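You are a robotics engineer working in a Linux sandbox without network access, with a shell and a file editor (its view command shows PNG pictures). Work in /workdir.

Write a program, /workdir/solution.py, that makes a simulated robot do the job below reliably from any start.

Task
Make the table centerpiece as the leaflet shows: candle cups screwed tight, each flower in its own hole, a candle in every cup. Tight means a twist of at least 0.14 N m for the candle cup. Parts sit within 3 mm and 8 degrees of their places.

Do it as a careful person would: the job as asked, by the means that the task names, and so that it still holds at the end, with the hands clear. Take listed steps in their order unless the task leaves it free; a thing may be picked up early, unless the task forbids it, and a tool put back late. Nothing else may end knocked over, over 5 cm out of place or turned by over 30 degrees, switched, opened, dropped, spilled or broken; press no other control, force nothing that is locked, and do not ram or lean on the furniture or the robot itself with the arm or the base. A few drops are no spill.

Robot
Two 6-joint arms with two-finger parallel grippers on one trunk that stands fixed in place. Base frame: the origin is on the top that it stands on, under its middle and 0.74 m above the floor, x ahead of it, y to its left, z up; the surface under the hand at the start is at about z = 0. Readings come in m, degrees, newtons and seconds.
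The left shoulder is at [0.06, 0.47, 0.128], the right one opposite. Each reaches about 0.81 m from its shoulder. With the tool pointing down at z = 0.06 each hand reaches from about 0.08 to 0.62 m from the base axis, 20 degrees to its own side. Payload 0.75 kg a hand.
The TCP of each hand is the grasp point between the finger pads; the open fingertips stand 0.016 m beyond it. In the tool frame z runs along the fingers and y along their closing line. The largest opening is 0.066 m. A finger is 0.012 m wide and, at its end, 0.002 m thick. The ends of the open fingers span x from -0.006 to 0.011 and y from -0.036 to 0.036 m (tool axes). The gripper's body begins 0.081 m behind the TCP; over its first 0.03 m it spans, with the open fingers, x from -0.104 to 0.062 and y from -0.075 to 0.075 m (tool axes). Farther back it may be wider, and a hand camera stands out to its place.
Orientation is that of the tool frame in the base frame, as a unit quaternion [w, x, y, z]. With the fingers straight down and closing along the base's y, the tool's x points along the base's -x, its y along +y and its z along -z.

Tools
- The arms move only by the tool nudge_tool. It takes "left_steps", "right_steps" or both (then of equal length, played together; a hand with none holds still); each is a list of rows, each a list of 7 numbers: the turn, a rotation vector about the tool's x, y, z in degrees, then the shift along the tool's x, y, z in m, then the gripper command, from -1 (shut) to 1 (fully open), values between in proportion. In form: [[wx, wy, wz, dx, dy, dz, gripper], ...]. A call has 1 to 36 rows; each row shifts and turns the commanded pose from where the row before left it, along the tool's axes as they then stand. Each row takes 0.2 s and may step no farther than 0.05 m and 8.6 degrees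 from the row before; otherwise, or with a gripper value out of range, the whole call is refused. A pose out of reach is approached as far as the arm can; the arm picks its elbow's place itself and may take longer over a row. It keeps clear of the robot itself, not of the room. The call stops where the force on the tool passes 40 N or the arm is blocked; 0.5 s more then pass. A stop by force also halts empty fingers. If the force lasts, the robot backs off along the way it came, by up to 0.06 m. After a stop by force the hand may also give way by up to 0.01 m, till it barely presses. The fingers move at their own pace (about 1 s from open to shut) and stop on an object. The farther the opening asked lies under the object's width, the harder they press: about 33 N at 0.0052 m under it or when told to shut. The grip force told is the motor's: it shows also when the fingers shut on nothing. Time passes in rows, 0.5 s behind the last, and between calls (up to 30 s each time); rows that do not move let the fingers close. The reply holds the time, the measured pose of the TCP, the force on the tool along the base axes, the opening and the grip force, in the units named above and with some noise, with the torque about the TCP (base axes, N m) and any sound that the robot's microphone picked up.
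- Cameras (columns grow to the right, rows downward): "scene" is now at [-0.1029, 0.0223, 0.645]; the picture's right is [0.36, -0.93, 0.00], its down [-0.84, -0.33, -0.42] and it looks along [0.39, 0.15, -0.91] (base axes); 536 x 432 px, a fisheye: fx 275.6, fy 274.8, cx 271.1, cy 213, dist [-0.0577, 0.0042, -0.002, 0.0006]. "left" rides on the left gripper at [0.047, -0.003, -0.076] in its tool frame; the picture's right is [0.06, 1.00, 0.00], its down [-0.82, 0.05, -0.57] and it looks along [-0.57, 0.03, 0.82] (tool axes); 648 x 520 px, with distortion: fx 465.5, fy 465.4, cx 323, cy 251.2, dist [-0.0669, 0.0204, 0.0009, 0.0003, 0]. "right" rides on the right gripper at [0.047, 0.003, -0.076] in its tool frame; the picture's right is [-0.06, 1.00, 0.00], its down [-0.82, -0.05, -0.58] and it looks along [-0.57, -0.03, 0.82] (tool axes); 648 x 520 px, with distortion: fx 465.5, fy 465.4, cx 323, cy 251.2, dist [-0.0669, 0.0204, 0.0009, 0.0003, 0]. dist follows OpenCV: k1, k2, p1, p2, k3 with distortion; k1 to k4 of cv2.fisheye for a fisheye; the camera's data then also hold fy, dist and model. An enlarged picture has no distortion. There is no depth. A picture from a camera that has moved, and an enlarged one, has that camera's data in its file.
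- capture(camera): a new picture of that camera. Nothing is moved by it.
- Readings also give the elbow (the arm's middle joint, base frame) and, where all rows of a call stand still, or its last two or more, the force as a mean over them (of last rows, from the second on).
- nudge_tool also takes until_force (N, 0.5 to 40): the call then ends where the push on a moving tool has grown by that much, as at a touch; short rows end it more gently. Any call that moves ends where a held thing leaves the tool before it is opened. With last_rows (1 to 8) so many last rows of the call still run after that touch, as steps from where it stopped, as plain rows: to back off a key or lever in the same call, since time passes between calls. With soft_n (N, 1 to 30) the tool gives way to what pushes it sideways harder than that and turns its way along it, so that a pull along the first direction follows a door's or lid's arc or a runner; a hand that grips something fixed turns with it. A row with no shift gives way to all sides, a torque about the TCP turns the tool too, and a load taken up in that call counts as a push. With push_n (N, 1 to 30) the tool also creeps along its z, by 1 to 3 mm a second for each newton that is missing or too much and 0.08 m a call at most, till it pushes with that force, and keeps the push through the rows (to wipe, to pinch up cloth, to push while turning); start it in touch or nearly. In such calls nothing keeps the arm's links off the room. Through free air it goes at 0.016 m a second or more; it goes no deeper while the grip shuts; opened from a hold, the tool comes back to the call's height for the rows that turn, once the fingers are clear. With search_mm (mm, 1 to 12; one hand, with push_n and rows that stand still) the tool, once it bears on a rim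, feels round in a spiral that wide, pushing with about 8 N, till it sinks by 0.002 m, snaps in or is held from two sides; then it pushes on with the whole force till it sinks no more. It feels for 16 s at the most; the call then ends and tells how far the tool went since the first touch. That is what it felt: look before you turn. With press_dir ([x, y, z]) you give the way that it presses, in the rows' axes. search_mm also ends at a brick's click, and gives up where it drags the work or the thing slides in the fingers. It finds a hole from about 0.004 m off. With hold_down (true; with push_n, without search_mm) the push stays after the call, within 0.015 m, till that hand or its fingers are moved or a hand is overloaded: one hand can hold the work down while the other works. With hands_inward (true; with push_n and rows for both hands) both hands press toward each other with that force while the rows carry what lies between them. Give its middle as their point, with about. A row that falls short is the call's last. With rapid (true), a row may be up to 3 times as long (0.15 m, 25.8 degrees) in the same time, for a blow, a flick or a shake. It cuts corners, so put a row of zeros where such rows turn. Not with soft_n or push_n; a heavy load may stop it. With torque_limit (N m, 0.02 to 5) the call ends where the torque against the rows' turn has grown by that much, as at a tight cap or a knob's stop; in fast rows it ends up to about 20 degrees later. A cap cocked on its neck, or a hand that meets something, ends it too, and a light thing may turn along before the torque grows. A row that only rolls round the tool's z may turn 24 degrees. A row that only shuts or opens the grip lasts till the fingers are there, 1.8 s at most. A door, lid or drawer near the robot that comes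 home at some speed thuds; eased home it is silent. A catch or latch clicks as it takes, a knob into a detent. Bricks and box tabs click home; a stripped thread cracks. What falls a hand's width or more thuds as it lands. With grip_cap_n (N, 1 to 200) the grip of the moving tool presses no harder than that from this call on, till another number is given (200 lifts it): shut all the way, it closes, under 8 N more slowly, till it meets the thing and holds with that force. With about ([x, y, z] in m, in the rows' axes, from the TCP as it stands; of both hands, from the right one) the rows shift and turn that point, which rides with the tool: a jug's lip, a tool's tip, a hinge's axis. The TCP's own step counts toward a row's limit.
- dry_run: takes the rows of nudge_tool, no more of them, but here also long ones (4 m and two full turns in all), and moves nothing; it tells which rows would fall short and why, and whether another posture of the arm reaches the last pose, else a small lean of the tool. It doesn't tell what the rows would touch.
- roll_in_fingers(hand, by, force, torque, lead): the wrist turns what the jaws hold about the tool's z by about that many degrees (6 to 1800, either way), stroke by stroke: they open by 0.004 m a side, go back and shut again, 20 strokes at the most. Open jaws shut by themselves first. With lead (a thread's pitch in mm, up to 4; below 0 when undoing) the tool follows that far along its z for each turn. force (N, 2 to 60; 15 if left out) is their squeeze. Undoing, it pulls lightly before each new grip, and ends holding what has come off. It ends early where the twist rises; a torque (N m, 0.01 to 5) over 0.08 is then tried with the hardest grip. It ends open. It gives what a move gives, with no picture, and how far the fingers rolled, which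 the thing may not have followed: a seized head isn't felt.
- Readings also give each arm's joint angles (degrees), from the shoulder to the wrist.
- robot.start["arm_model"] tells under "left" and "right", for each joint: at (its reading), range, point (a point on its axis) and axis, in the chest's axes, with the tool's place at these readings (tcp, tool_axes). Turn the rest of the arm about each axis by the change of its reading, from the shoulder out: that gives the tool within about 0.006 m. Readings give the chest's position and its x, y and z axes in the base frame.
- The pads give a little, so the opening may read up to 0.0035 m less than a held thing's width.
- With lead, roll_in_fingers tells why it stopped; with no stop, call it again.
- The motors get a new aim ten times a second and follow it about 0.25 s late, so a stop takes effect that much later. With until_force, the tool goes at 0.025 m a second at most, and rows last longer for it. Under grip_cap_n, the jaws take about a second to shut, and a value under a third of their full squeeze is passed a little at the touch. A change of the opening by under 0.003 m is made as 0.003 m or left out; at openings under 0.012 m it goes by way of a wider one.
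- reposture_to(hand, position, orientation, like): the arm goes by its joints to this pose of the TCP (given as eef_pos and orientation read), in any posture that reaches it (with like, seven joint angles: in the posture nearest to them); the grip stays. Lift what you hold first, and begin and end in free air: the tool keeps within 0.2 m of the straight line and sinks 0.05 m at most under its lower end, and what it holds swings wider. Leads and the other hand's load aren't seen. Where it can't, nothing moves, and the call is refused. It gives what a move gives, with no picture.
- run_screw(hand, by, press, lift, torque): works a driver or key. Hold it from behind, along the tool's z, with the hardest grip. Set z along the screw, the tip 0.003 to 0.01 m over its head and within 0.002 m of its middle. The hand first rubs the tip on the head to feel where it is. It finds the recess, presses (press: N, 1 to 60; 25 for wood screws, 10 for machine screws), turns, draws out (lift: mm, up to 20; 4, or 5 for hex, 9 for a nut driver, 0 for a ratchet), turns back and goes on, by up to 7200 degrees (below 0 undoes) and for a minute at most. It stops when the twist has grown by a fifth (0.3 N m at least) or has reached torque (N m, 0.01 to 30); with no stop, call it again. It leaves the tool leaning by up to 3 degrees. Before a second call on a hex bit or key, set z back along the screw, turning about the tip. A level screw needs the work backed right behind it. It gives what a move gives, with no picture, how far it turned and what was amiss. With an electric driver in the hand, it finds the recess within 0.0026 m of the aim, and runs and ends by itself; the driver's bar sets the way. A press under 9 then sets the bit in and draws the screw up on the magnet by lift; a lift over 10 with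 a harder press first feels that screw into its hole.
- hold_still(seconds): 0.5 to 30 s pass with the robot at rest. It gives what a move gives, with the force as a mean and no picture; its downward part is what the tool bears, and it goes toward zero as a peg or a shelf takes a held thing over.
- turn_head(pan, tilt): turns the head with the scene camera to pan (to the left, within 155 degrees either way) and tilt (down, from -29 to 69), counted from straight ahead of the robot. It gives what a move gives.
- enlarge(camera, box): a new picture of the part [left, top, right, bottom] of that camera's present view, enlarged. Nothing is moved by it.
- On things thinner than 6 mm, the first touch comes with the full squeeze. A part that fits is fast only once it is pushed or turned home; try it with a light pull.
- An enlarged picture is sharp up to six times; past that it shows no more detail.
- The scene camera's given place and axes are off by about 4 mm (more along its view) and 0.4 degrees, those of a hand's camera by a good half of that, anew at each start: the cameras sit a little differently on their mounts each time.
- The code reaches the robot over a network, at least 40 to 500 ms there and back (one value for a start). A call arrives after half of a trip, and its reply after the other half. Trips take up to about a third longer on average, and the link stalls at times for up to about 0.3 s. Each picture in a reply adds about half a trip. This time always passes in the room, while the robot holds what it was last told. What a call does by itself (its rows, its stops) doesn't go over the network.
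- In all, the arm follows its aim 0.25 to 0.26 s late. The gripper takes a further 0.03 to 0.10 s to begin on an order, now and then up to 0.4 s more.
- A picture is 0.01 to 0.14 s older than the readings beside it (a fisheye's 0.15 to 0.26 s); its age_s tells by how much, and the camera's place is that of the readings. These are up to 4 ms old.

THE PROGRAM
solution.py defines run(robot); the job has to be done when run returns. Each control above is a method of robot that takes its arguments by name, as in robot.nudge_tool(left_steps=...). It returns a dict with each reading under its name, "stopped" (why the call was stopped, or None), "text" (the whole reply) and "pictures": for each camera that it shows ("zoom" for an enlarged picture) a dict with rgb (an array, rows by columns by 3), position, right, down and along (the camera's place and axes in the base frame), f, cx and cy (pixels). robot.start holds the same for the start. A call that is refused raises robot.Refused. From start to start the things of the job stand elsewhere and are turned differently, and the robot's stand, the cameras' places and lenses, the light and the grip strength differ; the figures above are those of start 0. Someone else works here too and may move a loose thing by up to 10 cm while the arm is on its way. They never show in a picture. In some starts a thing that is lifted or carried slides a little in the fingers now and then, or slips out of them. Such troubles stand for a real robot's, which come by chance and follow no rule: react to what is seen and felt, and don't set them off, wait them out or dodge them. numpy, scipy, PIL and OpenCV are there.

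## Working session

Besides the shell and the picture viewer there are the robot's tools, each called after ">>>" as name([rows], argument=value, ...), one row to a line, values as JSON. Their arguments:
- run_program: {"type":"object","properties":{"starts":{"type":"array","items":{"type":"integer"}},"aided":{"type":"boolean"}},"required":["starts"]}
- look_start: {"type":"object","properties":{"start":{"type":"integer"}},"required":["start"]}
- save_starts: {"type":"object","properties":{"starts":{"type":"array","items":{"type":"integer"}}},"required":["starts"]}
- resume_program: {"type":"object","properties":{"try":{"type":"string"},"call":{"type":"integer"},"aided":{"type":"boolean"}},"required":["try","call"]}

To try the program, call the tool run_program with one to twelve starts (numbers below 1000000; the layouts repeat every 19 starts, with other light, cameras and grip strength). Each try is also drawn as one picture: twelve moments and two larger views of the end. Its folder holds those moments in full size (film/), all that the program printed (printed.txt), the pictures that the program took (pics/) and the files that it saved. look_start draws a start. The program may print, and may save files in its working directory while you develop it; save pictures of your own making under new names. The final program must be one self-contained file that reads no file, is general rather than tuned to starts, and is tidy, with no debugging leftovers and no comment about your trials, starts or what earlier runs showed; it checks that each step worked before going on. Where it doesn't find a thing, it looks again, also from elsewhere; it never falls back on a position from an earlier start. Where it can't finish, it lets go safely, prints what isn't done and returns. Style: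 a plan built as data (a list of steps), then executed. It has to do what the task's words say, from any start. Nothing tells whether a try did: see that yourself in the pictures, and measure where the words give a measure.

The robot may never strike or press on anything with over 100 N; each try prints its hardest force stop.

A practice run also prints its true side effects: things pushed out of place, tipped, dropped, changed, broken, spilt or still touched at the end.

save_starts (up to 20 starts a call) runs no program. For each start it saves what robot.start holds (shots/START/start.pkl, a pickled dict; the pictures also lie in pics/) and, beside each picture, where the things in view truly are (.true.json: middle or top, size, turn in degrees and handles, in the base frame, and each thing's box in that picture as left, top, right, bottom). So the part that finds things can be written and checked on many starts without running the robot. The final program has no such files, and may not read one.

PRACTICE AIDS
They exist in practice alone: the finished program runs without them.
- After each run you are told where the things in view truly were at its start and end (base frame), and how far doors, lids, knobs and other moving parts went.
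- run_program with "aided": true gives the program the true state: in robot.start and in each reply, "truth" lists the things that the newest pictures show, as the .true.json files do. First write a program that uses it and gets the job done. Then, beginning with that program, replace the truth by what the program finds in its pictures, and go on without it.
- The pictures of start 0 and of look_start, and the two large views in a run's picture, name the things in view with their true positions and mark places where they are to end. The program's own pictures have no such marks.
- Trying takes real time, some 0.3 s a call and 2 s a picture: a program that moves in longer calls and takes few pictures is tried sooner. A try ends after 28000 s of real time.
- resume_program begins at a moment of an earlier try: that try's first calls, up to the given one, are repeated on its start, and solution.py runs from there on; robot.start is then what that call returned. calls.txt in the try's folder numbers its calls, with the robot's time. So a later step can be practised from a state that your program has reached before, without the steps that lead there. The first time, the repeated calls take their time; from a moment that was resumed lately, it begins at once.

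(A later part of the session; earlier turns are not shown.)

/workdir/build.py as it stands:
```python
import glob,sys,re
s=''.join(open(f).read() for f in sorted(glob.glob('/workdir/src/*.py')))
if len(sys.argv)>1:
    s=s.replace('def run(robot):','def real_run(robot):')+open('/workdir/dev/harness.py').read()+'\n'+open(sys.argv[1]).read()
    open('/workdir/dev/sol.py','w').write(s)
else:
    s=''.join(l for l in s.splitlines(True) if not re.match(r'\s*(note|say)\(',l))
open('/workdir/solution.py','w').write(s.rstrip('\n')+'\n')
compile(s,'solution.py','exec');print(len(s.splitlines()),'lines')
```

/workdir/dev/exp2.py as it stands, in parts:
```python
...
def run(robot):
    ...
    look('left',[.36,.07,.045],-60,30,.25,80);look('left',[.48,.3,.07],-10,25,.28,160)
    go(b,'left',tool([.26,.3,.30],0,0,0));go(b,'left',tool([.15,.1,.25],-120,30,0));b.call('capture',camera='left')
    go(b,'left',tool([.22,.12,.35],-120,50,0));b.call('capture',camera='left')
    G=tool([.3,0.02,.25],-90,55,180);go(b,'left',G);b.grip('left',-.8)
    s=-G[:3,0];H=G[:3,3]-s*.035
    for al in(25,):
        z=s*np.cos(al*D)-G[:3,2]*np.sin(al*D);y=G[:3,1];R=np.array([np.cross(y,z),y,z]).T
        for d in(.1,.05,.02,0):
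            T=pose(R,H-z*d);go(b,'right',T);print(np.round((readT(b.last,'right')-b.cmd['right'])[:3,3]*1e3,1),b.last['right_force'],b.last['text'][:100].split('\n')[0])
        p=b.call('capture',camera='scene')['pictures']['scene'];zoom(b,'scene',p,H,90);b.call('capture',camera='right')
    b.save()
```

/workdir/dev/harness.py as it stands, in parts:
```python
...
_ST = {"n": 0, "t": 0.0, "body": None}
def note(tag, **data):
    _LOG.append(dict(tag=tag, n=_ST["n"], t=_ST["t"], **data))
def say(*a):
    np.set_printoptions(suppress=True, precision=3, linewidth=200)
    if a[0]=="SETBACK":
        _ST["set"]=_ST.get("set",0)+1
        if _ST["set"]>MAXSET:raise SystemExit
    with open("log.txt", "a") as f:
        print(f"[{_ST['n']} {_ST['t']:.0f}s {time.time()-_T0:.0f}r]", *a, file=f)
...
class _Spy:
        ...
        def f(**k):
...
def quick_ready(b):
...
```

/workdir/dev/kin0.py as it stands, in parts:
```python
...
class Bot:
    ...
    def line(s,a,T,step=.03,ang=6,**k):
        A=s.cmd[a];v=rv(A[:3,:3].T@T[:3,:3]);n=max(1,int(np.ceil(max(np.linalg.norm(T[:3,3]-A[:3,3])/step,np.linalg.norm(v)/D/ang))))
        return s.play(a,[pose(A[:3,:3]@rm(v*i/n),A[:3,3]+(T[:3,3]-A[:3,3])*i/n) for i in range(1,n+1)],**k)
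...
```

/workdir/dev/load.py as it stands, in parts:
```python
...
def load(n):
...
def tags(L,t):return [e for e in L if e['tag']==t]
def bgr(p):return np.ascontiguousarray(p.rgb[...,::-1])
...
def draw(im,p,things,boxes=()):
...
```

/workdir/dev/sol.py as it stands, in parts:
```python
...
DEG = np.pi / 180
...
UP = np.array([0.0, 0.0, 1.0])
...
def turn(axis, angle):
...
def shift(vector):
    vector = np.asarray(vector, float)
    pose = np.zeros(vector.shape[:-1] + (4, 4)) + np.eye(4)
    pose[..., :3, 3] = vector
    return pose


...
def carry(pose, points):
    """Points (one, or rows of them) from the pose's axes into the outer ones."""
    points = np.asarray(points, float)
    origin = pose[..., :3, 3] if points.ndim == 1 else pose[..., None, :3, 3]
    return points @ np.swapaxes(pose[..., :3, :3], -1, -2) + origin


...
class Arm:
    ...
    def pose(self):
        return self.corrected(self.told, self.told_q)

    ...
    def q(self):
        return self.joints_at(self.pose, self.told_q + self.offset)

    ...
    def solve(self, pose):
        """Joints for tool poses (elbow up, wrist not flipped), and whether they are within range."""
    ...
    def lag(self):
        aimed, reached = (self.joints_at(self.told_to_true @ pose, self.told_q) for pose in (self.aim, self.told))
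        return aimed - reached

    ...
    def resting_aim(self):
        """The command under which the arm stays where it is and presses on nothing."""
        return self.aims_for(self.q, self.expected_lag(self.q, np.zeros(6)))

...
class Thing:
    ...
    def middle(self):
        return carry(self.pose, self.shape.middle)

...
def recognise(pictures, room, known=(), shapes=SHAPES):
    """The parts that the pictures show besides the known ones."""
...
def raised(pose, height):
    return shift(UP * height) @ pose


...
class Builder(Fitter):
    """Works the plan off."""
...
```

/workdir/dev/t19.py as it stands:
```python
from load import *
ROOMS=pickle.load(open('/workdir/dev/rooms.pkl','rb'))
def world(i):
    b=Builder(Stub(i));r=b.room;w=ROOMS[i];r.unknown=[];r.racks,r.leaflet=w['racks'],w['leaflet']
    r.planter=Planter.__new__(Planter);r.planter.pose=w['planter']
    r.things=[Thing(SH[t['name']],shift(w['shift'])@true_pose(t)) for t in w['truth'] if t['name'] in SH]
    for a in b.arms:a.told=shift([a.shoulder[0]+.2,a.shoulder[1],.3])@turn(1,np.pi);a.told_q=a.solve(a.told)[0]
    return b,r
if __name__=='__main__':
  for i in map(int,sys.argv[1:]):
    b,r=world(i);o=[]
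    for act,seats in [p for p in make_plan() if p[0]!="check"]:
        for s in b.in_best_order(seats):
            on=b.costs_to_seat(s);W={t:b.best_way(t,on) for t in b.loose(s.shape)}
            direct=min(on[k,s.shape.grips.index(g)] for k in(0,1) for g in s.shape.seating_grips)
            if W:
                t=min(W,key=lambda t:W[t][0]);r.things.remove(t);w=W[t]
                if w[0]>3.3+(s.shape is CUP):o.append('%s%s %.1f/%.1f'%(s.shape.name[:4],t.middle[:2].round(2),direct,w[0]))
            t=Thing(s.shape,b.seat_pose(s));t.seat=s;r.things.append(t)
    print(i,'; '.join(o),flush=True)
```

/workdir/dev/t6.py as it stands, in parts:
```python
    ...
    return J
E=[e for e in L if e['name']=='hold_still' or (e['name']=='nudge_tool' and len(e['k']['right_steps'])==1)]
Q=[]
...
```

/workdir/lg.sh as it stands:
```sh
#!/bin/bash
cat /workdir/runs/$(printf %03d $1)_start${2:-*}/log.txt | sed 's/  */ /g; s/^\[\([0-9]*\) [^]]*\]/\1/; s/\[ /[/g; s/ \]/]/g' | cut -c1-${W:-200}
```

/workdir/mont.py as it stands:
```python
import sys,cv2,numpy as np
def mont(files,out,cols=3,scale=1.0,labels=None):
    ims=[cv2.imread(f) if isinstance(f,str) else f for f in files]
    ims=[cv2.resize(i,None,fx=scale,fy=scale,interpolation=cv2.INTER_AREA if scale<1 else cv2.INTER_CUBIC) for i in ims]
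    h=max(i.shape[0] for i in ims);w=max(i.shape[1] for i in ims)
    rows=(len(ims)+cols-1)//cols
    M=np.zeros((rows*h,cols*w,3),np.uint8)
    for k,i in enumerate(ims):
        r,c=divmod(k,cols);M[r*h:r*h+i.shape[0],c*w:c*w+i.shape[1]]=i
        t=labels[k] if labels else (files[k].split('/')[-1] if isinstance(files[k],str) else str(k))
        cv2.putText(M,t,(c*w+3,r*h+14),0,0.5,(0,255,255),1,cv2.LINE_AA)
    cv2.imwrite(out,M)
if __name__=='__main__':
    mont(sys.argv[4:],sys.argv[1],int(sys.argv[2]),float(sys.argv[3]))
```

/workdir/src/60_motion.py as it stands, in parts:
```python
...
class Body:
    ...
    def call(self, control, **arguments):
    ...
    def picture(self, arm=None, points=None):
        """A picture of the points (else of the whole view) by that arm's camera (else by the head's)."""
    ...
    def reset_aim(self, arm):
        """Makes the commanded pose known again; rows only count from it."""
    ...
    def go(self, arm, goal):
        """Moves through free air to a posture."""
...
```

View /workdir/v/a.png

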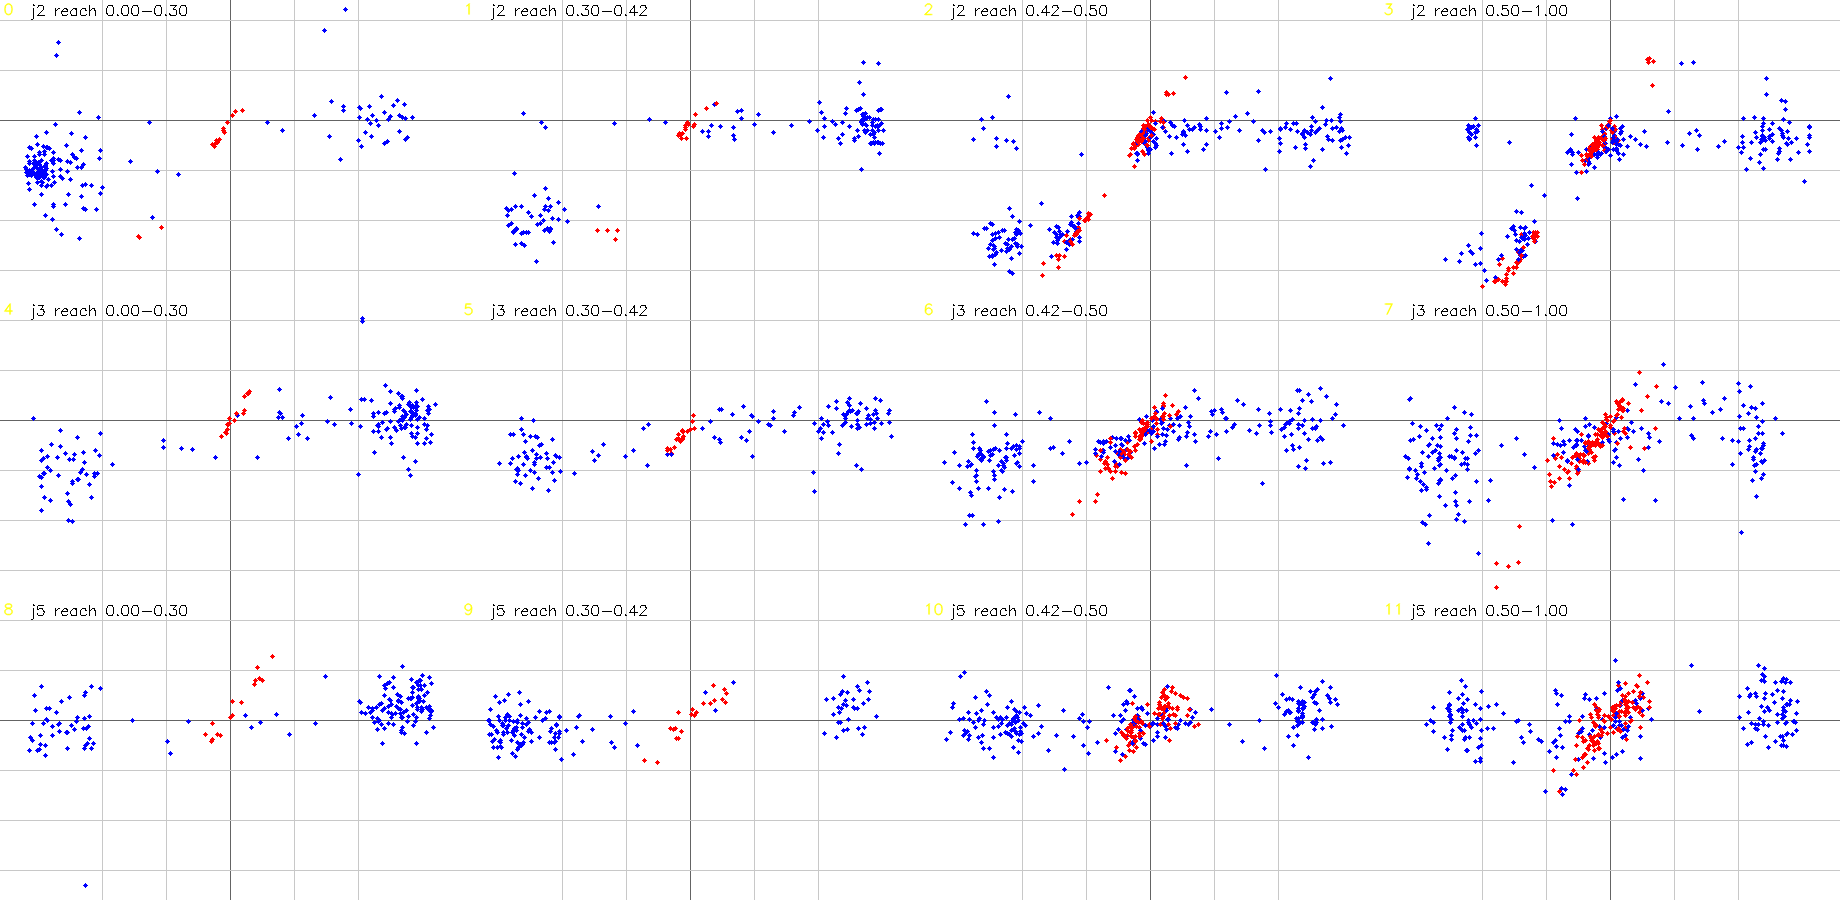

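```bash
cd /workdir/dev; cat > t30.py <<'E'
from load import *
ims=[]
def panel(t,xs,ys,cs,xr,yr):
    im=np.full((300,620,3),255,np.uint8);X=lambda v:int((v-xr[0])/(xr[1]-xr[0])*620);Y=lambda v:int(300-(v-yr[0])/(yr[1]-yr[0])*300)
    for v in np.arange(np.ceil(xr[0]),xr[1],1 if xr[1]-xr[0]<25 else 5):cv2.line(im,(X(v),0),(X(v),300),(220,220,220) if v else (99,99,99))
    for v in range(-3,3):cv2.line(im,(0,Y(v)),(620,Y(v)),(220,220,220) if v else (99,99,99))
    for u,v,c in zip(xs,ys,cs):cv2.circle(im,(X(u),Y(v)),2,(0,0,255) if c else (255,0,0),-1)
    cv2.putText(im,t+str(np.round(xr)),(30,15),0,.5,(0,0,0));ims.append(im)
for d,side in(('27_7','right'),('27_5','right')):
    L,P=load(d);E=[e for e in tags(L,'follow') if e['known'] and e['side']==side]
    q0=np.array([e['q0'] for e in E])/DEG;q=np.array([e['q'] for e in E])/DEG;lag=np.array([e['lag'] for e in E])/DEG;x=q+lag-q0
    m=(q[:,2]<100)&(q[:,1]>5)
    panel('lag5 vs lag3',lag[m,2],lag[m,4],x[m,2]>0,(-3,3),(-1.5,1.5))
    panel('lag3 vs cmd3',(q+lag)[m,2],lag[m,2],x[m,2]>0,(50,100),(-2,1.5))
    panel('lag5 vs cmd5',(q+lag)[m,4],lag[m,4],x[m,4]>0,(50,100),(-2,1.5))
mont(ims,'/workdir/v/a.png',3)
L,P=load('27_7')
for e in tags(L,'call'):
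    if 180<=e['n']<=189:r=e['r'];print(e['n'],r['time'],len(e['k'].get('right_steps',[])),r['right_eef_pos'],r['right_joint angles'],r['right_force'],r['right_elbow'])
E
python3 t30.py
```

```text
180 343.0 5 [0.3494, -0.0236, 0.114] [58.3, 38.1, 0.0, 54.6, -3.5, 87.2, -135.0] [0.4, 0.1, 2.5] [0.1821, -0.2731, 0.3281]
181 343.8 1 [0.3476, -0.0266, 0.1061] [58.3, 38.1, 0.0, 56.1, -3.5, 86.6, -135.0] [1.4, 3.1, 2.4] [0.1821, -0.2731, 0.3281]
182 344.9 1 [0.3476, -0.0278, 0.1077] [58.3, 37.9, 0.0, 56.1, -3.5, 86.9, -135.0] [3.8, 6.5, -0.5] [0.1821, -0.2731, 0.3281]
183 345.7 1 [0.3475, -0.0263, 0.1113] [58.2, 37.6, 0.0, 55.9, -3.1, 86.8, -135.0] [2.6, 3.5, -1.0] [0.1811, -0.2741, 0.329]
184 347.6 6 [0.3486, -0.0255, 0.0878] [58.4, 38.5, 0.0, 58.9, -3.7, 82.9, -134.8] [1.2, 1.2, 1.7] [0.182, -0.2708, 0.3256]
185 348.4 1 [0.347, -0.0261, 0.0856] [58.5, 38.5, 0.0, 59.3, -3.7, 82.9, -134.8] [1.7, 0.6, 2.0] [0.182, -0.2708, 0.3256]
186 349.2 1 [0.348, -0.0245, 0.0931] [58.5, 38.6, 0.0, 57.7, -3.7, 84.1, -134.8] [-3.6, -7.7, -0.4] [0.1819, -0.2709, 0.3251]
187 350.1 1 [0.3488, -0.0235, 0.0927] [58.5, 38.7, 0.0, 57.6, -3.7, 83.8, -134.8] [-0.3, 0.4, 1.8] [0.182, -0.2698, 0.3249]
188 351.1 1 [0.3475, -0.0282, 0.0828] [58.5, 38.8, 0.0, 59.4, -4.2, 83.0, -134.8] [0.9, 1.9, 0.4] [0.182, -0.2698, 0.3249]
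189 352.2 1 [0.346, -0.0267, 0.0826] [58.7, 38.8, 0.0, 59.4, -4.0, 82.9, -134.8] [-1.6, -2.9, -0.2] [0.182, -0.2698, 0.3249]
```

View /workdir/v/a.png

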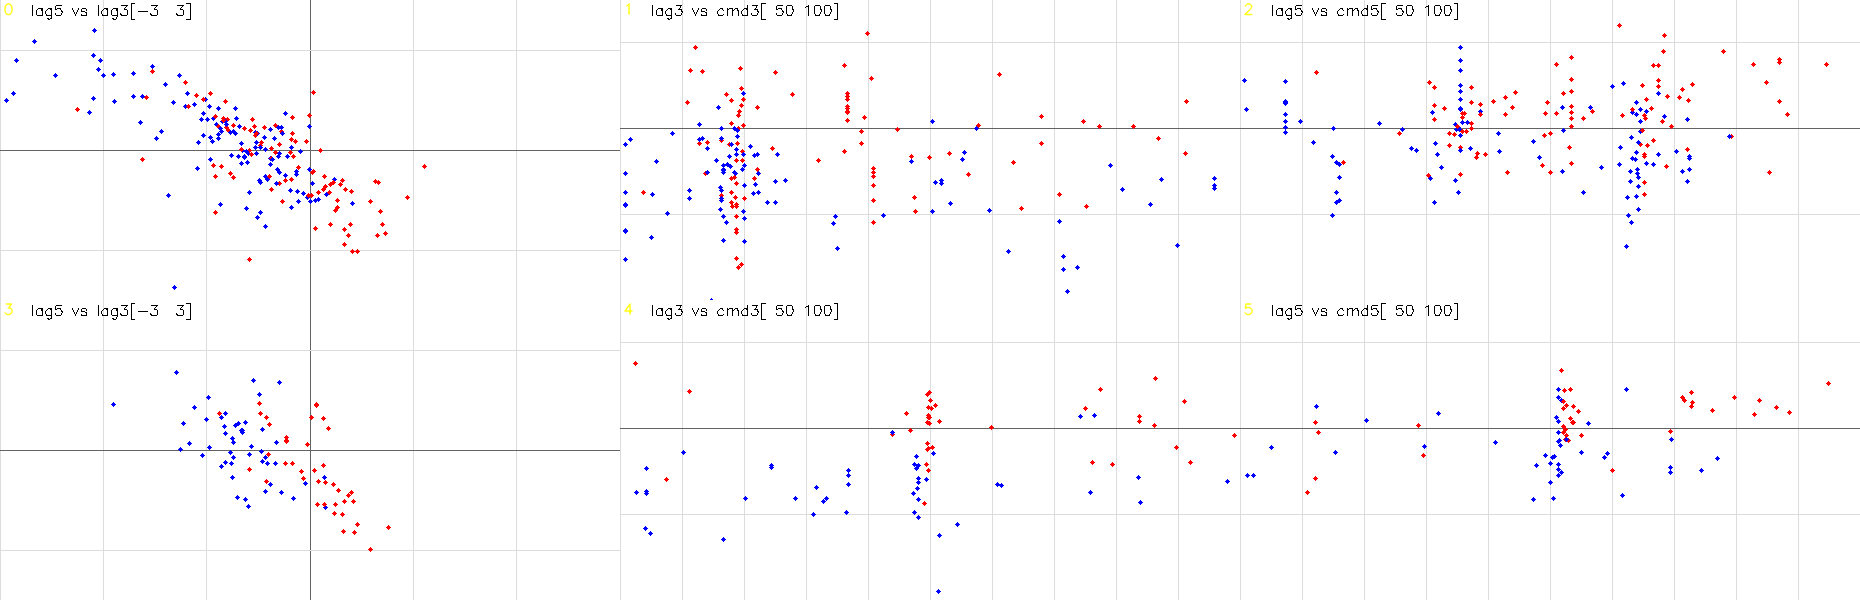

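```bash
cd /workdir; cat > dev/exp12.py <<'E'
LIMIT=600
MAXSET=8
def main(robot):
    b=Builder(robot);quick_ready(b);a=b.arms[1]
    P=shift([.36,-.03,.16])@turn(2,.7)@turn(1,np.pi)
    b.go(a,a.solve(P)[0])
    def rec(tag,calls):
        o=[]
        for c in calls:
            r=c();o.append(np.array(r['right_joint angles'])[[1,3,5]])
        o=np.array(o);say(tag,'j2',(o[:,0]-o[0,0]).round(1),'\n   j3',(o[:,1]-o[0,1]).round(1),'\n   j5',(o[:,2]-o[0,2]).round(1))
    N=lambda row,n=1:(lambda:b.call('nudge_tool',right_steps=[list(row)+[1.0]]*n))
    rec('hold',[lambda:b.call('hold_still',seconds=.7)]*12)
    rec('zero1',[N([0]*6)]*16)
    rec('zero5',[N([0]*6,5)]*12)
    rec('tiny',[N([0,0,0,0,0,1e-5*(-1)**k]) for k in range(16)])
    rec('roll',[N([0,0,3*(-1)**k,0,0,0]) for k in range(16)])
    rec('down.5',[N([0,0,0,0,0,.0005])]*24)
    rec('up.5',[N([0,0,0,0,0,-.0005])]*24)
    rec('slowuntil',[lambda k=k:b.call('nudge_tool',right_steps=[[0,0,0,0,0,1e-5*(-1)**k,1.0]],until_force=30) for k in range(12)])
    q=a.q;aim=a.resting_aim();x,y,z,w=Rotation.from_matrix(aim[:3,:3]).as_quat()
    rec('reposture',[lambda:b.call('reposture_to',hand='right',position=aim[:3,3].tolist(),orientation=[w,x,y,z])]*12)
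E
python3 build.py dev/exp12.py
```

```text
2081 lines
```

>>> run_program(starts=[7], aided=true)

```text
start 7: the program ran to its end; ended at 163 s after 163 calls; force stops 0; side effects: none; picture: runs/028_start7/film.png
truly, at the start (base frame, m): moss planter middle [0.348, -0.028, 0.028], turned -2.0 degrees; rose pick middle [0.296, 0.518, 0.013], turned -168.0 degrees; marigold pick middle [0.461, -0.231, 0.019], turned -85.0 degrees; hydrangea pick middle [0.408, 0.109, 0.02], turned -100.0 degrees; marigold pick middle [0.266, 0.17, 0.019], turned 40.0 degrees; rose pick middle [0.077, -0.079, 0.013], turned 107.0 degrees; rose pick middle [0.144, 0.19, 0.013], turned 82.0 degrees; hydrangea pick middle [0.195, -0.189, 0.019], turned 61.0 degrees; marigold pick middle [0.521, 0.281, 0.019], turned 20.0 degrees; hydrangea pick middle [0.139, -0.303, 0.02], turned 142.0 degrees; rose pick middle [0.334, -0.487, 0.034], turned 131.0 degrees; taper candle middle [0.447, 0.408, 0.071], turned -93.0 degrees; taper candle middle [0.445, 0.348, 0.071], turned -93.0 degrees; taper candle middle [0.442, 0.288, 0.071], turned -93.0 degrees; candle cup middle [0.42, -0.365, 0.02], turned -164.0 degrees; candle cup middle [0.582, -0.379, 0.02], turned 172.0 degrees
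truly, at the end (base frame, m): moss planter middle [0.348, -0.028, 0.028], turned -2.0 degrees; rose pick middle [0.296, 0.518, 0.013], turned -168.0 degrees; marigold pick middle [0.461, -0.231, 0.019], turned -85.0 degrees; hydrangea pick middle [0.408, 0.109, 0.02], turned -100.0 degrees; marigold pick middle [0.266, 0.17, 0.019], turned 40.0 degrees; rose pick middle [0.077, -0.079, 0.013], turned 107.0 degrees; rose pick middle [0.144, 0.19, 0.013], turned 82.0 degrees; hydrangea pick middle [0.195, -0.189, 0.019], turned 61.0 degrees; marigold pick middle [0.521, 0.281, 0.019], turned 20.0 degrees; hydrangea pick middle [0.139, -0.303, 0.02], turned 142.0 degrees; rose pick middle [0.334, -0.487, 0.034], turned 131.0 degrees; taper candle middle [0.447, 0.408, 0.071], turned -93.0 degrees; taper candle middle [0.445, 0.348, 0.071], turned -93.0 degrees; candle cup middle [0.42, -0.365, 0.02], turned -164.0 degrees; candle cup middle [0.361, -0.159, 0.02], turned 172.0 degrees; flower rack middle [0.3, 0.33, 0.016], turned -90.0 degrees
```

```bash
cd /workdir; W=220 ./lg.sh 28 7
```

```text
14 bow None -1.3605442176870748
16 bow -1 -1.3605442176870748
18 bow 1 -2.183673469387755
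31 hold j2 [0. 0. 0. 0.1 0.2 0.2 0.2 0.2 0.2 0.3 0.3 0.3] 
 j3 [0. -0.1 -0.1 -0.4 -0.4 -0.5 -0.5 -0.5 -0.5 -0.5 -0.5 -0.5] 
 j5 [0. 0. 0. 0.3 0.3 0.3 0.3 0.3 0.3 0.3 0.3 0.4]
47 zero1 j2 [0. 0. 0. 0.1 0.1 0.1 0.1 0.1 0.1 0.1 0.1 0.1 0.2 0.2 0.2 0.2] 
 j3 [0. 0. 0. 0. 0. 0. 0. 0. 0. 0. 0. 0. 0. 0. 0. 0.] 
 j5 [0. 0. 0. 0. 0. 0. 0. 0. 0. 0. 0. 0. 0. 0. 0. 0.]
59 zero5 j2 [0. 0. 0. 0.1 0.1 0.1 0.1 0.1 0.1 0.1 0.2 0.2] 
 j3 [0. -0.1 -0.1 -0.1 -0.1 -0.1 -0.1 -0.1 -0.1 -0.1 -0.1 -0.1] 
 j5 [0. 0. 0. 0. 0. 0. 0. 0. 0. 0. 0. 0.]
75 tiny j2 [0. 0. 0. 0. 0. 0. 0. 0. 0. 0. 0. 0. 0. 0. 0. 0.1] 
 j3 [0. 0. 0. 0. 0. 0. 0. 0. 0. 0. 0. 0. 0. 0. 0. 0.] 
 j5 [0. 0. 0. 0. 0. 0. 0. 0. 0. 0. 0. 0. 0. 0. 0. 0.]
91 roll j2 [0. 0.1 0.1 0.1 0. 0. 0. 0.1 0. 0.1 0. 0.1 0.1 0.1 0.1 0.1] 
 j3 [0. -0.2 -0.3 -0.2 0.5 0.5 0.7 0.7 0.7 0.3 0.8 0.4 0.4 0.4 0.4 -0.1] 
 j5 [0. 0.2 0.3 0.2 -0.2 -0.3 -0.4 -0.4 -0.4 -0.2 -0.5 0. -0.2 -0.2 -0.2 0.3]
115 down.5 j2 [0. 0. 0. 0. 0. 0. 0. 0. 0. 0. 0. 0. 0. 0. 0. 0. 0. 0. 0. 0. 0. 0. 0. 0.] 
 j3 [0. 0. 0. 0. 0.1 0.1 0.1 0.3 0.3 0.8 0.8 0.8 1.3 1.3 1.3 1.3 1.5 1.5 1.5 1.9 1.9 1.9 2.1 2.1] 
 j5 [0. 0. 0. 0. -0.2 -0.2 -0.2 -0.3 -0.4 -0.8 -0.8 -0.8 -1.2 -1.2 -1.2 -1.4 -1.5 -1.5 -1.6 -1.8 -1.8 -1.8 -2. -2.]
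139 up.5 j2 [0. 0. 0. 0. 0. 0. 0. 0. 0. 0. 0. 0.1 0.1 0.1 0.1 0.1 0.1 0.1 0.1 0.1 0.1 0.1 0.1 0.1] 
 j3 [0. 0. -0.1 -0.1 -0.2 -0.2 -0.2 -0.2 -0.2 -0.2 -0.2 -0.7 -0.7 -1. -1. -1. -1.1 -1.1 -1.2 -1.2 -2.1 -2.1 -2.1 -2.2] 
 j5 [0. 0. 0. 0. 0. 0. 0. 0.2 0.3 0.3 0.3 0.7 0.7 0.9 1. 1. 1.1 1.2 1.2 1.3 1.7 1.7 1.9 2.]
151 slowuntil j2 [0. 0. 0. 0. 0. 0. 0.1 0.1 0.1 0.1 0.1 0.1] 
 j3 [0. 0. -0.1 -0.1 -0.1 -0.1 -0.2 -0.2 -0.2 -0.2 -0.2 -0.3] 
 j5 [0. 0. 0. 0. 0. 0.1 0.1 0.1 0.1 0.1 0.1 0.1]
163 reposture j2 [0. 0. 0. -0.1 -0.1 -0.1 -0.1 -0.1 -0.1 -0.1 -0.1 -0.1] 
 j3 [0. 0. 0. 0. 0. 0. 0. 0. 0. 0. 0. 0.] 
 j5 [0. 0. 0. 0. 0. 0. -0.1 -0.1 -0.1 -0.1 -0.1 -0.1]
163 end
```

```bash
cd /workdir; cat > dev/exp12.py <<'E'
LIMIT=900
MAXSET=8
def main(robot):
    b=Builder(robot);quick_ready(b);a=b.arms[1]
    P=shift([.36,-.03,.16])@turn(2,.7)@turn(1,np.pi)
    b.go(a,a.solve(P)[0]);b.call('hold_still',seconds=3)
    def rec(tag,calls):
        o=[];t0=_ST['t']
        for c in calls:
            r=c();o.append(np.array(r['right_joint angles'])[[1,3,5]])
        o=np.array(o);f=lambda v:' '.join('%d'%round(10*x) for x in v-v[0]);say(tag,'%.1fs'%((_ST['t']-t0)/len(o)),'j3',f(o[:,1]),'| j5',f(o[:,2]))
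    N=lambda rows,**k:(lambda:b.call('nudge_tool',right_steps=[list(row)+[1.0] for row in rows],**k))
    for w in(.03,.2,1,8):rec('roll%g'%w,[N([[0,0,w*(-1)**k,0,0,0]]) for k in range(14)])
    rec('roll until',[N([[0,0,3*(-1)**k,0,0,0]],until_force=30) for k in range(14)])
    rec('roll+0000',[N([[0,0,3*(-1)**k,0,0,0]]+[[0]*6]*4) for k in range(14)])
    rec('roll 15x.2',[N([[0,0,.2*(-1)**k,0,0,0]]*15) for k in range(14)])
    rec('down 5x.1',[N([[0,0,0,0,0,.0001]]*5)]*20)
    b.reset_aim(a);aim=a.aim
    def R(p):
        x,y,z,w=Rotation.from_matrix(p[:3,:3]).as_quat();return lambda:b.call('reposture_to',hand='right',position=p[:3,3].tolist(),orientation=[w,x,y,z])
    rec('rep roll',[R(aim@turn(2,3*DEG*(k%2))) for k in range(14)])
    rec('rep down',[R(raised(aim,-.0005*k)) for k in range(24)])
    rec('rep up',[R(raised(aim,-.0005*(23-k))) for k in range(24)])
    rec('rep 8mm',[R(raised(aim,-.008*(k%2))) for k in range(14)])
    rec('nudge 8mm',[N([[0,0,0,0,0,-.008*(-1)**k]]) for k in range(14)])
E
python3 build.py dev/exp12.py
```

```text
2084 lines
```

>>> resume_program(try="028_start7", call=0, aided=true)

```text
refused: call: 1 to 163 in that try
```

```bash
cd /workdir; W=220 ./lg.sh 29 7 | grep -v bow
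```

```text
cat: /workdir/runs/029_start7/log.txt: No such file or directory
```

>>> run_program(starts=[7], aided=true)

```text
start 7: the program ran to its end; ended at 275 s after 229 calls; force stops 0; side effects: none; picture: runs/029_start7/film.png
truly, at the start (base frame, m): moss planter middle [0.348, -0.028, 0.028], turned -2.0 degrees; rose pick middle [0.296, 0.518, 0.013], turned -168.0 degrees; marigold pick middle [0.461, -0.231, 0.019], turned -85.0 degrees; hydrangea pick middle [0.408, 0.109, 0.02], turned -100.0 degrees; marigold pick middle [0.266, 0.17, 0.019], turned 40.0 degrees; rose pick middle [0.077, -0.079, 0.013], turned 107.0 degrees; rose pick middle [0.144, 0.19, 0.013], turned 82.0 degrees; hydrangea pick middle [0.195, -0.189, 0.019], turned 61.0 degrees; marigold pick middle [0.521, 0.281, 0.019], turned 20.0 degrees; hydrangea pick middle [0.139, -0.303, 0.02], turned 142.0 degrees; rose pick middle [0.334, -0.487, 0.034], turned 131.0 degrees; taper candle middle [0.447, 0.408, 0.071], turned -93.0 degrees; taper candle middle [0.445, 0.348, 0.071], turned -93.0 degrees; taper candle middle [0.442, 0.288, 0.071], turned -93.0 degrees; candle cup middle [0.42, -0.365, 0.02], turned -164.0 degrees; candle cup middle [0.582, -0.379, 0.02], turned 172.0 degrees
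truly, at the end (base frame, m): moss planter middle [0.348, -0.028, 0.028], turned -2.0 degrees; rose pick middle [0.296, 0.518, 0.013], turned -168.0 degrees; marigold pick middle [0.461, -0.231, 0.019], turned -85.0 degrees; hydrangea pick middle [0.408, 0.109, 0.02], turned -100.0 degrees; marigold pick middle [0.266, 0.17, 0.019], turned 40.0 degrees; rose pick middle [0.077, -0.079, 0.013], turned 107.0 degrees; rose pick middle [0.144, 0.19, 0.013], turned 82.0 degrees; hydrangea pick middle [0.195, -0.189, 0.019], turned 61.0 degrees; marigold pick middle [0.521, 0.281, 0.019], turned 20.0 degrees; hydrangea pick middle [0.139, -0.303, 0.02], turned 142.0 degrees; rose pick middle [0.334, -0.487, 0.034], turned 131.0 degrees; taper candle middle [0.447, 0.408, 0.071], turned -93.0 degrees; taper candle middle [0.445, 0.348, 0.071], turned -93.0 degrees; candle cup middle [0.42, -0.365, 0.02], turned -164.0 degrees; candle cup middle [0.361, -0.159, 0.02], turned 172.0 degrees; flower rack middle [0.3, 0.33, 0.016], turned -90.0 degrees
```

```bash
cd /workdir; W=220 ./lg.sh 29 7 | grep -v bow
```

```text
34 roll0.03 0.8s j3 0 0 0 2 2 2 1 1 0 -6 -5 -2 -1 1 | j5 0 0 0 0 0 0 0 0 1 3 3 2 2 0
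48 roll0.2 0.8s j3 0 0 -1 -1 -1 -1 -2 -1 -1 -1 6 7 7 6 | j5 0 0 0 0 0 0 0 0 0 0 -3 -3 -3 -3
62 roll1 0.9s j3 0 -2 -9 -9 -9 -2 -2 -4 -2 -8 -10 -11 -11 -11 | j5 0 0 6 6 4 -1 0 2 0 5 6 7 6 6
76 roll8 0.9s j3 0 0 0 1 3 5 4 4 5 5 3 4 4 4 | j5 0 0 0 -1 -2 -3 -2 0 -3 -3 -1 -3 -1 -2
90 roll until 0.9s j3 0 0 0 -2 -3 -5 -3 -8 -6 -6 -5 -7 -6 -7 | j5 0 1 1 4 4 6 2 6 5 6 4 6 4 4
104 roll+0000 1.6s j3 0 0 1 -2 -7 -1 0 0 1 -1 2 -2 3 -4 | j5 0 0 -1 1 5 -1 -1 -1 -1 1 -3 1 -2 4
118 roll 15x.2 3.6s j3 0 -3 -5 -14 -8 -5 -3 -3 -3 -8 -3 -9 -5 -9 | j5 0 4 4 11 9 5 4 2 3 7 3 8 4 7
138 down 5x.1 1.6s j3 0 3 7 8 9 9 10 12 12 15 15 19 19 19 19 24 26 25 29 28 | j5 0 -1 -4 -4 -6 -6 -6 -8 -8 -11 -11 -15 -15 -15 -15 -18 -20 -20 -21 -21
153 rep roll 0.9s j3 0 0 1 1 4 2 0 -3 1 0 -1 -3 1 1 | j5 0 -2 -2 -1 -4 -2 -1 1 -3 0 0 1 -3 -2
177 rep down 0.8s j3 0 3 3 3 3 4 11 11 11 11 11 11 15 15 15 16 21 21 22 22 22 29 30 30 | j5 0 -1 -2 -2 -3 -3 -8 -8 -8 -9 -9 -9 -12 -13 -13 -15 -18 -18 -18 -20 -20 -24 -24 -24
201 rep up 0.8s j3 0 0 0 0 0 0 0 -1 -5 -5 -6 -7 -9 -9 -9 -10 -12 -13 -15 -15 -18 -19 -20 -21 | j5 0 -1 -1 -1 -1 0 0 1 3 4 5 6 7 7 8 8 11 12 14 14 17 17 18 18
215 rep 8mm 0.9s j3 0 12 2 11 -1 13 -1 10 0 10 0 10 -1 10 | j5 0 -11 -1 -11 1 -12 2 -10 1 -10 0 -10 1 -11
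229 nudge 8mm 0.8s j3 0 10 2 4 1 11 -8 -1 -8 7 2 9 -1 11 | j5 0 -10 -1 -7 -1 -12 5 -5 4 -10 0 -9 2 -10
229 end
```

```bash
cd /workdir; cat > dev/exp12.py <<'E'
LIMIT=900
MAXSET=8
def main(robot):
    b=Builder(robot);a=b.arms[1];b.room.unknown=[]
    def rec(tag,calls):
        o=[];t0=_ST['t']
        for c in calls:
            r=c();o.append([*np.array(r['right_joint angles'])[[0,1,3,4,5]],*carry(turn(2,-.9)@a.told,UP*.05)*1e3])
        o=np.array(o)[2:];note('rec',name=tag,o=o);say(tag,'%.1fs'%((_ST['t']-t0)/len(o)),'sd',np.sqrt((o[::2].var(0)+o[1::2].var(0))/2).round(2),'diff',(o[1::2].mean(0)-o[::2].mean(0)).round(1))
    N=lambda rows,**k:(lambda:b.call('nudge_tool',right_steps=[list(row)+[1.0] for row in rows],**k))
    def R(p):
        x,y,z,w=Rotation.from_matrix(p[:3,:3]).as_quat();return lambda:b.call('reposture_to',hand='right',position=p[:3,3].tolist(),orientation=[w,x,y,z])
    for xy in((.36,-.03),(.33,-.16)):
        aim=shift([*xy,.17])@turn(2,.7)@turn(1,np.pi);R(aim)();b.call('hold_still',seconds=3);say((a.told_q/DEG).round())
        rec('rep 10mm',[R(raised(aim,-.010*(k%2))) for k in range(30)])
        rec('nudge 10mm',[N([[0,0,0,0,0,-.010*(-1)**k]]) for k in range(30)])
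        rec('nudge 5x2mm',[N([[0,0,0,0,0,-.002*(-1)**k]]*5) for k in range(30)])
        rec('nudge 10mm+0',[N([[0,0,0,0,0,-.010*(-1)**k]]+[[0]*6]*2) for k in range(30)])
        rec('rapid',[N([[0,0,0,0,0,-.010*(-1)**k]],rapid=True) for k in range(30)])
        rec('rep 10mm',[R(raised(aim,-.010*(k%2))) for k in range(30)])
E
python3 build.py dev/exp12.py
```

```text
2079 lines
```

>>> resume_program(try="029_start7", call=20, aided=true)

```text
start 7: the program ran to its end; ended at 31 s after 0 calls; force stops 0; side effects: none; picture: runs/030_start7/film.png
truly, at the start (base frame, m): moss planter middle [0.348, -0.028, 0.028], turned -2.0 degrees; rose pick middle [0.296, 0.518, 0.013], turned -168.0 degrees; marigold pick middle [0.461, -0.231, 0.019], turned -85.0 degrees; hydrangea pick middle [0.408, 0.109, 0.02], turned -100.0 degrees; marigold pick middle [0.266, 0.17, 0.019], turned 40.0 degrees; rose pick middle [0.077, -0.079, 0.013], turned 107.0 degrees; rose pick middle [0.144, 0.19, 0.013], turned 82.0 degrees; hydrangea pick middle [0.195, -0.189, 0.019], turned 61.0 degrees; marigold pick middle [0.521, 0.281, 0.019], turned 20.0 degrees; hydrangea pick middle [0.139, -0.303, 0.02], turned 142.0 degrees; rose pick middle [0.334, -0.487, 0.034], turned 131.0 degrees; taper candle middle [0.447, 0.408, 0.071], turned -93.0 degrees; taper candle middle [0.445, 0.348, 0.071], turned -93.0 degrees; taper candle middle [0.442, 0.288, 0.071], turned -93.0 degrees; candle cup middle [0.42, -0.365, 0.02], turned -164.0 degrees; candle cup middle [0.582, -0.379, 0.02], turned 172.0 degrees
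truly, at the end (base frame, m): moss planter middle [0.348, -0.028, 0.028], turned -2.0 degrees; rose pick middle [0.296, 0.518, 0.013], turned -168.0 degrees; marigold pick middle [0.461, -0.231, 0.019], turned -85.0 degrees; hydrangea pick middle [0.408, 0.109, 0.02], turned -100.0 degrees; marigold pick middle [0.266, 0.17, 0.019], turned 40.0 degrees; rose pick middle [0.077, -0.079, 0.013], turned 107.0 degrees; rose pick middle [0.144, 0.19, 0.013], turned 82.0 degrees; hydrangea pick middle [0.195, -0.189, 0.019], turned 61.0 degrees; marigold pick middle [0.521, 0.281, 0.019], turned 20.0 degrees; hydrangea pick middle [0.139, -0.303, 0.02], turned 142.0 degrees; rose pick middle [0.334, -0.487, 0.034], turned 131.0 degrees; taper candle middle [0.447, 0.408, 0.071], turned -93.0 degrees; taper candle middle [0.445, 0.348, 0.071], turned -93.0 degrees; candle cup middle [0.42, -0.365, 0.02], turned -164.0 degrees; candle cup middle [0.361, -0.159, 0.02], turned 172.0 degrees; flower rack middle [0.3, 0.33, 0.016], turned -90.0 degrees
__
    self.lens = start["pictures"][side]
                ~~~~~~~~~~~~~~~~~^^^^^^
KeyError: 'left'
```

```bash
cd /workdir; W=220 ./lg.sh 30 7 | grep -v bow
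```

```text
0 Traceback (most recent call last):
 File "solution.py", line 2055, in run
 main(_Spy(robot))
 ~~~~^^^^^^^^^^^^^
 File "solution.py", line 2063, in main
 b=Builder(robot);a=b.arms[1];b.room.unknown=[]
 File "solution.py", line 962, in __init__
 self.arms = [Arm(side, robot.start) for side in ("left", "right")]
 ~~~^^^^^^^^^^^^^^^^^^^
 File "solution.py", line 149, in __init__
 self.lens = start["pictures"][side]
 ~~~~~~~~~~~~~~~~~^^^^^^
KeyError: 'left'

0 end
```

```bash
cd /workdir; sed -i "s|    b=Builder(robot);a=b.arms\[1\];b.room.unknown=\[\]|    robot.start=pickle.load(open('/workdir/shots/7/start.pkl','rb'));b=Builder(robot);a=b.arms[1];b.room.unknown=[]|" dev/exp12.py; python3 build.py dev/exp12.py
```

```text
2079 lines
```

>>> resume_program(try="029_start7", call=20, aided=true)

```text
start 7: the program ran to its end; ended at 35 s after 2 calls; force stops 0; side effects: none; picture: runs/031_start7/film.png
truly, at the start (base frame, m): moss planter middle [0.348, -0.028, 0.028], turned -2.0 degrees; rose pick middle [0.296, 0.518, 0.013], turned -168.0 degrees; marigold pick middle [0.461, -0.231, 0.019], turned -85.0 degrees; hydrangea pick middle [0.408, 0.109, 0.02], turned -100.0 degrees; marigold pick middle [0.266, 0.17, 0.019], turned 40.0 degrees; rose pick middle [0.077, -0.079, 0.013], turned 107.0 degrees; rose pick middle [0.144, 0.19, 0.013], turned 82.0 degrees; hydrangea pick middle [0.195, -0.189, 0.019], turned 61.0 degrees; marigold pick middle [0.521, 0.281, 0.019], turned 20.0 degrees; hydrangea pick middle [0.139, -0.303, 0.02], turned 142.0 degrees; rose pick middle [0.334, -0.487, 0.034], turned 131.0 degrees; taper candle middle [0.447, 0.408, 0.071], turned -93.0 degrees; taper candle middle [0.445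, 0.348, 0.071], turned -93.0 degrees; taper candle middle [0.442, 0.288, 0.071], turned -93.0 degrees; candle cup middle [0.42, -0.365, 0.02], turned -164.0 degrees; candle cup middle [0.582, -0.379, 0.02], turned 172.0 degrees
truly, at the end (base frame, m): moss planter middle [0.348, -0.028, 0.028], turned -2.0 degrees; rose pick middle [0.296, 0.518, 0.013], turned -168.0 degrees; marigold pick middle [0.461, -0.231, 0.019], turned -85.0 degrees; hydrangea pick middle [0.408, 0.109, 0.02], turned -100.0 degrees; marigold pick middle [0.266, 0.17, 0.019], turned 40.0 degrees; rose pick middle [0.077, -0.079, 0.013], turned 107.0 degrees; rose pick middle [0.144, 0.19, 0.013], turned 82.0 degrees; hydrangea pick middle [0.195, -0.189, 0.019], turned 61.0 degrees; marigold pick middle [0.521, 0.281, 0.019], turned 20.0 degrees; hydrangea pick middle [0.139, -0.303, 0.02], turned 142.0 degrees; rose pick middle [0.334, -0.487, 0.034], turned 131.0 degrees; taper candle middle [0.447, 0.408, 0.071], turned -93.0 degrees; taper candle middle [0.445, 0.348, 0.071], turned -93.0 degrees; candle cup middle [0.42, -0.365, 0.02], turned -164.0 degrees; candle cup middle [0.361, -0.159, 0.02], turned 172.0 degrees; flower rack middle [0.3, 0.33, 0.016], turned -90.0 degrees
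eError: The truth value of an array with more than one element is ambiguous. Use a.any() or a.all()
```

```bash
cd /workdir; W=220 ./lg.sh 31 7 | grep -v bow
```

```text
2 Traceback (most recent call last):
 File "solution.py", line 2055, in run
 main(_Spy(robot))
 ~~~~^^^^^^^^^^^^^
 File "solution.py", line 2073, in main
 aim=shift([*xy,.17])@turn(2,.7)@turn(1,np.pi);R(aim)();b.call('hold_still',seconds=3);say((a.told_q/DEG).round())
 ~~~^^^^^^^^^^^^^^^^^^^^^^^^
 File "solution.py", line 1985, in say
 if a[0]=="SETBACK":
 ^^^^^^^^^^^^^^^
ValueError: The truth value of an array with more than one element is ambiguous. Use a.any() or a.all()

2 end
```

```bash
cd /workdir; sed -i 's/if a\[0\]=="SETBACK":/if str(a[0])=="SETBACK":/' dev/harness.py; python3 build.py dev/exp12.py
```

```text
2079 lines
```

>>> resume_program(try="029_start7", call=20, aided=true)

```text
start 7: the program ran to its end; ended at 422 s after 364 calls; force stops 0; side effects: none; picture: runs/032_start7/film.png
truly, at the start (base frame, m): moss planter middle [0.348, -0.028, 0.028], turned -2.0 degrees; rose pick middle [0.296, 0.518, 0.013], turned -168.0 degrees; marigold pick middle [0.461, -0.231, 0.019], turned -85.0 degrees; hydrangea pick middle [0.408, 0.109, 0.02], turned -100.0 degrees; marigold pick middle [0.266, 0.17, 0.019], turned 40.0 degrees; rose pick middle [0.077, -0.079, 0.013], turned 107.0 degrees; rose pick middle [0.144, 0.19, 0.013], turned 82.0 degrees; hydrangea pick middle [0.195, -0.189, 0.019], turned 61.0 degrees; marigold pick middle [0.521, 0.281, 0.019], turned 20.0 degrees; hydrangea pick middle [0.139, -0.303, 0.02], turned 142.0 degrees; rose pick middle [0.334, -0.487, 0.034], turned 131.0 degrees; taper candle middle [0.447, 0.408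, 0.071], turned -93.0 degrees; taper candle middle [0.445, 0.348, 0.071], turned -93.0 degrees; taper candle middle [0.442, 0.288, 0.071], turned -93.0 degrees; candle cup middle [0.42, -0.365, 0.02], turned -164.0 degrees; candle cup middle [0.582, -0.379, 0.02], turned 172.0 degrees
truly, at the end (base frame, m): moss planter middle [0.348, -0.028, 0.028], turned -2.0 degrees; rose pick middle [0.296, 0.518, 0.013], turned -168.0 degrees; marigold pick middle [0.461, -0.231, 0.019], turned -85.0 degrees; hydrangea pick middle [0.408, 0.109, 0.02], turned -100.0 degrees; marigold pick middle [0.266, 0.17, 0.019], turned 40.0 degrees; rose pick middle [0.077, -0.079, 0.013], turned 107.0 degrees; rose pick middle [0.144, 0.19, 0.013], turned 82.0 degrees; hydrangea pick middle [0.195, -0.189, 0.019], turned 61.0 degrees; marigold pick middle [0.521, 0.281, 0.019], turned 20.0 degrees; hydrangea pick middle [0.139, -0.303, 0.02], turned 142.0 degrees; rose pick middle [0.334, -0.487, 0.034], turned 131.0 degrees; taper candle middle [0.447, 0.408, 0.071], turned -93.0 degrees; taper candle middle [0.445, 0.348, 0.071], turned -93.0 degrees; candle cup middle [0.42, -0.365, 0.02], turned -164.0 degrees; candle cup middle [0.582, -0.379, 0.02], turned 172.0 degrees; candle cup middle [0.361, -0.159, 0.02], turned 172.0 degrees
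```

```bash
cd /workdir; W=220 ./lg.sh 32 7 | grep -v bow
```

```text
2 [56. 40. 42. -0. 99. 16.]
32 rep 10mm 1.0s sd [0.05 0.07 0.2 0.03 0.11 0.3 0.24 0.96] diff [0. -0.1 1.8 0. -1.6 0.4 0.1 -9.]
62 nudge 10mm 0.9s sd [0. 0.04 0.64 0. 0.32 1.08 0.15 3.22] diff [0. -0.1 1.8 0. -1.6 0.3 0.1 -8.8]
92 nudge 5x2mm 1.8s sd [0. 0.05 0.37 0.05 0.23 0.55 0.13 1.79] diff [0. -0. 2. -0. -1.8 0.2 0.1 -9.7]
122 nudge 10mm+0 1.3s sd [0. 0.04 0.41 0. 0.24 0.62 0.12 1.88] diff [0. -0. 1.9 0. -1.8 0.5 0.1 -9.3]
152 rapid 0.9s sd [0.06 0.03 0.42 0. 0.2 0.92 0.38 2.09] diff [0. -0.1 1.7 0. -1.6 0.3 0. -8.5]
182 rep 10mm 1.0s sd [0. 0.02 0.13 0. 0.07 0.23 0.16 0.66] diff [0. -0.1 1.9 0. -1.7 0.2 0.1 -9.5]
184 [49. 13. 88. 0. 82. 9.]
214 rep 10mm 1.0s sd [0.05 0.14 0.08 0. 0.05 0.31 0.17 1.01] diff [0. -0. 0.7 0. -1.1 1.5 0. -3.3]
244 nudge 10mm 0.9s sd [0.03 0.09 0.27 0. 0.19 1.08 0.18 0.93] diff [0. -0. 0.6 0. -1.1 1.6 -0. -3.1]
274 nudge 5x2mm 1.8s sd [0.04 0.05 0.14 0.03 0.09 0.47 0.22 0.74] diff [0. -0. 0.7 0. -1.3 1.8 0. -3.5]
304 nudge 10mm+0 1.3s sd [0.05 0.05 0.23 0. 0.09 0.89 0.33 1.13] diff [0. -0. 0.8 0. -1.3 1.6 0. -3.9]
334 rapid 0.9s sd [0.07 0.05 0.15 0. 0.12 0.61 0.35 0.72] diff [0. -0. 0.6 0. -1.1 1.6 -0. -3.3]
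364 rep 10mm 0.9s sd [0. 0. 0.08 0. 0.05 0.27 0.11 0.41] diff [0. 0. 0.7 0. -1.2 1.5 -0. -3.5]
364 end
```

```bash
cd /workdir/dev
cat > t31.py <<'E'
from t19 import *
d=sys.argv[1];L,P=load(d);b,r=world(int(d.split('_')[1])%19);r.things=[];ims=[]
r.planter.pose=ROOMS[int(d.split('_')[1])%19]['planter']
for rg in sys.argv[2:]:
    lo,hi=map(int,rg.split('-'));ks=[k for k in P if lo<=k<=hi];S=[P[k] for k in ks];T=recognise(S,r)
    print(ks,[(t.shape.name[:8],tuple(t.middle.round(3).tolist()),round(np.arccos(t.pose[2,2])/DEG),round(float(t.quality),2)) for t in T if S[0].cam!='scene' or t.shape.colour=='amber'])
    if S[0].cam!='scene':ims+=[cv2.resize(draw(bgr(p).copy(),p,T),(420,340)) for p in S]
mont(ims,'/workdir/v/a.png',4)
E
python3 - <<'E'
from load import *
L,P=load('27_5');print([(k,P[k].cam[0]) for k in P if 225<k<257 or 680<k<728])
E
```

```text
[(226, 's'), (227, 's'), (228, 's'), (229, 's'), (230, 's'), (232, 'l'), (234, 'r'), (236, 'l'), (239, 'l'), (241, 'l'), (244, 's'), (245, 's'), (246, 's'), (247, 's'), (248, 's'), (249, 's'), (250, 's'), (252, 'l'), (254, 'l'), (256, 'l'), (682, 's'), (683, 's'), (684, 's'), (685, 's'), (686, 's'), (687, 's'), (688, 's'), (690, 'r'), (692, 'r'), (703, 's'), (704, 's'), (705, 's'), (706, 's'), (707, 's'), (708, 's'), (709, 's'), (711, 'r'), (713, 'r'), (716, 's'), (717, 's'), (718, 's'), (719, 's'), (720, 's'), (721, 's'), (722, 's'), (724, 'r'), (726, 'r')]
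```

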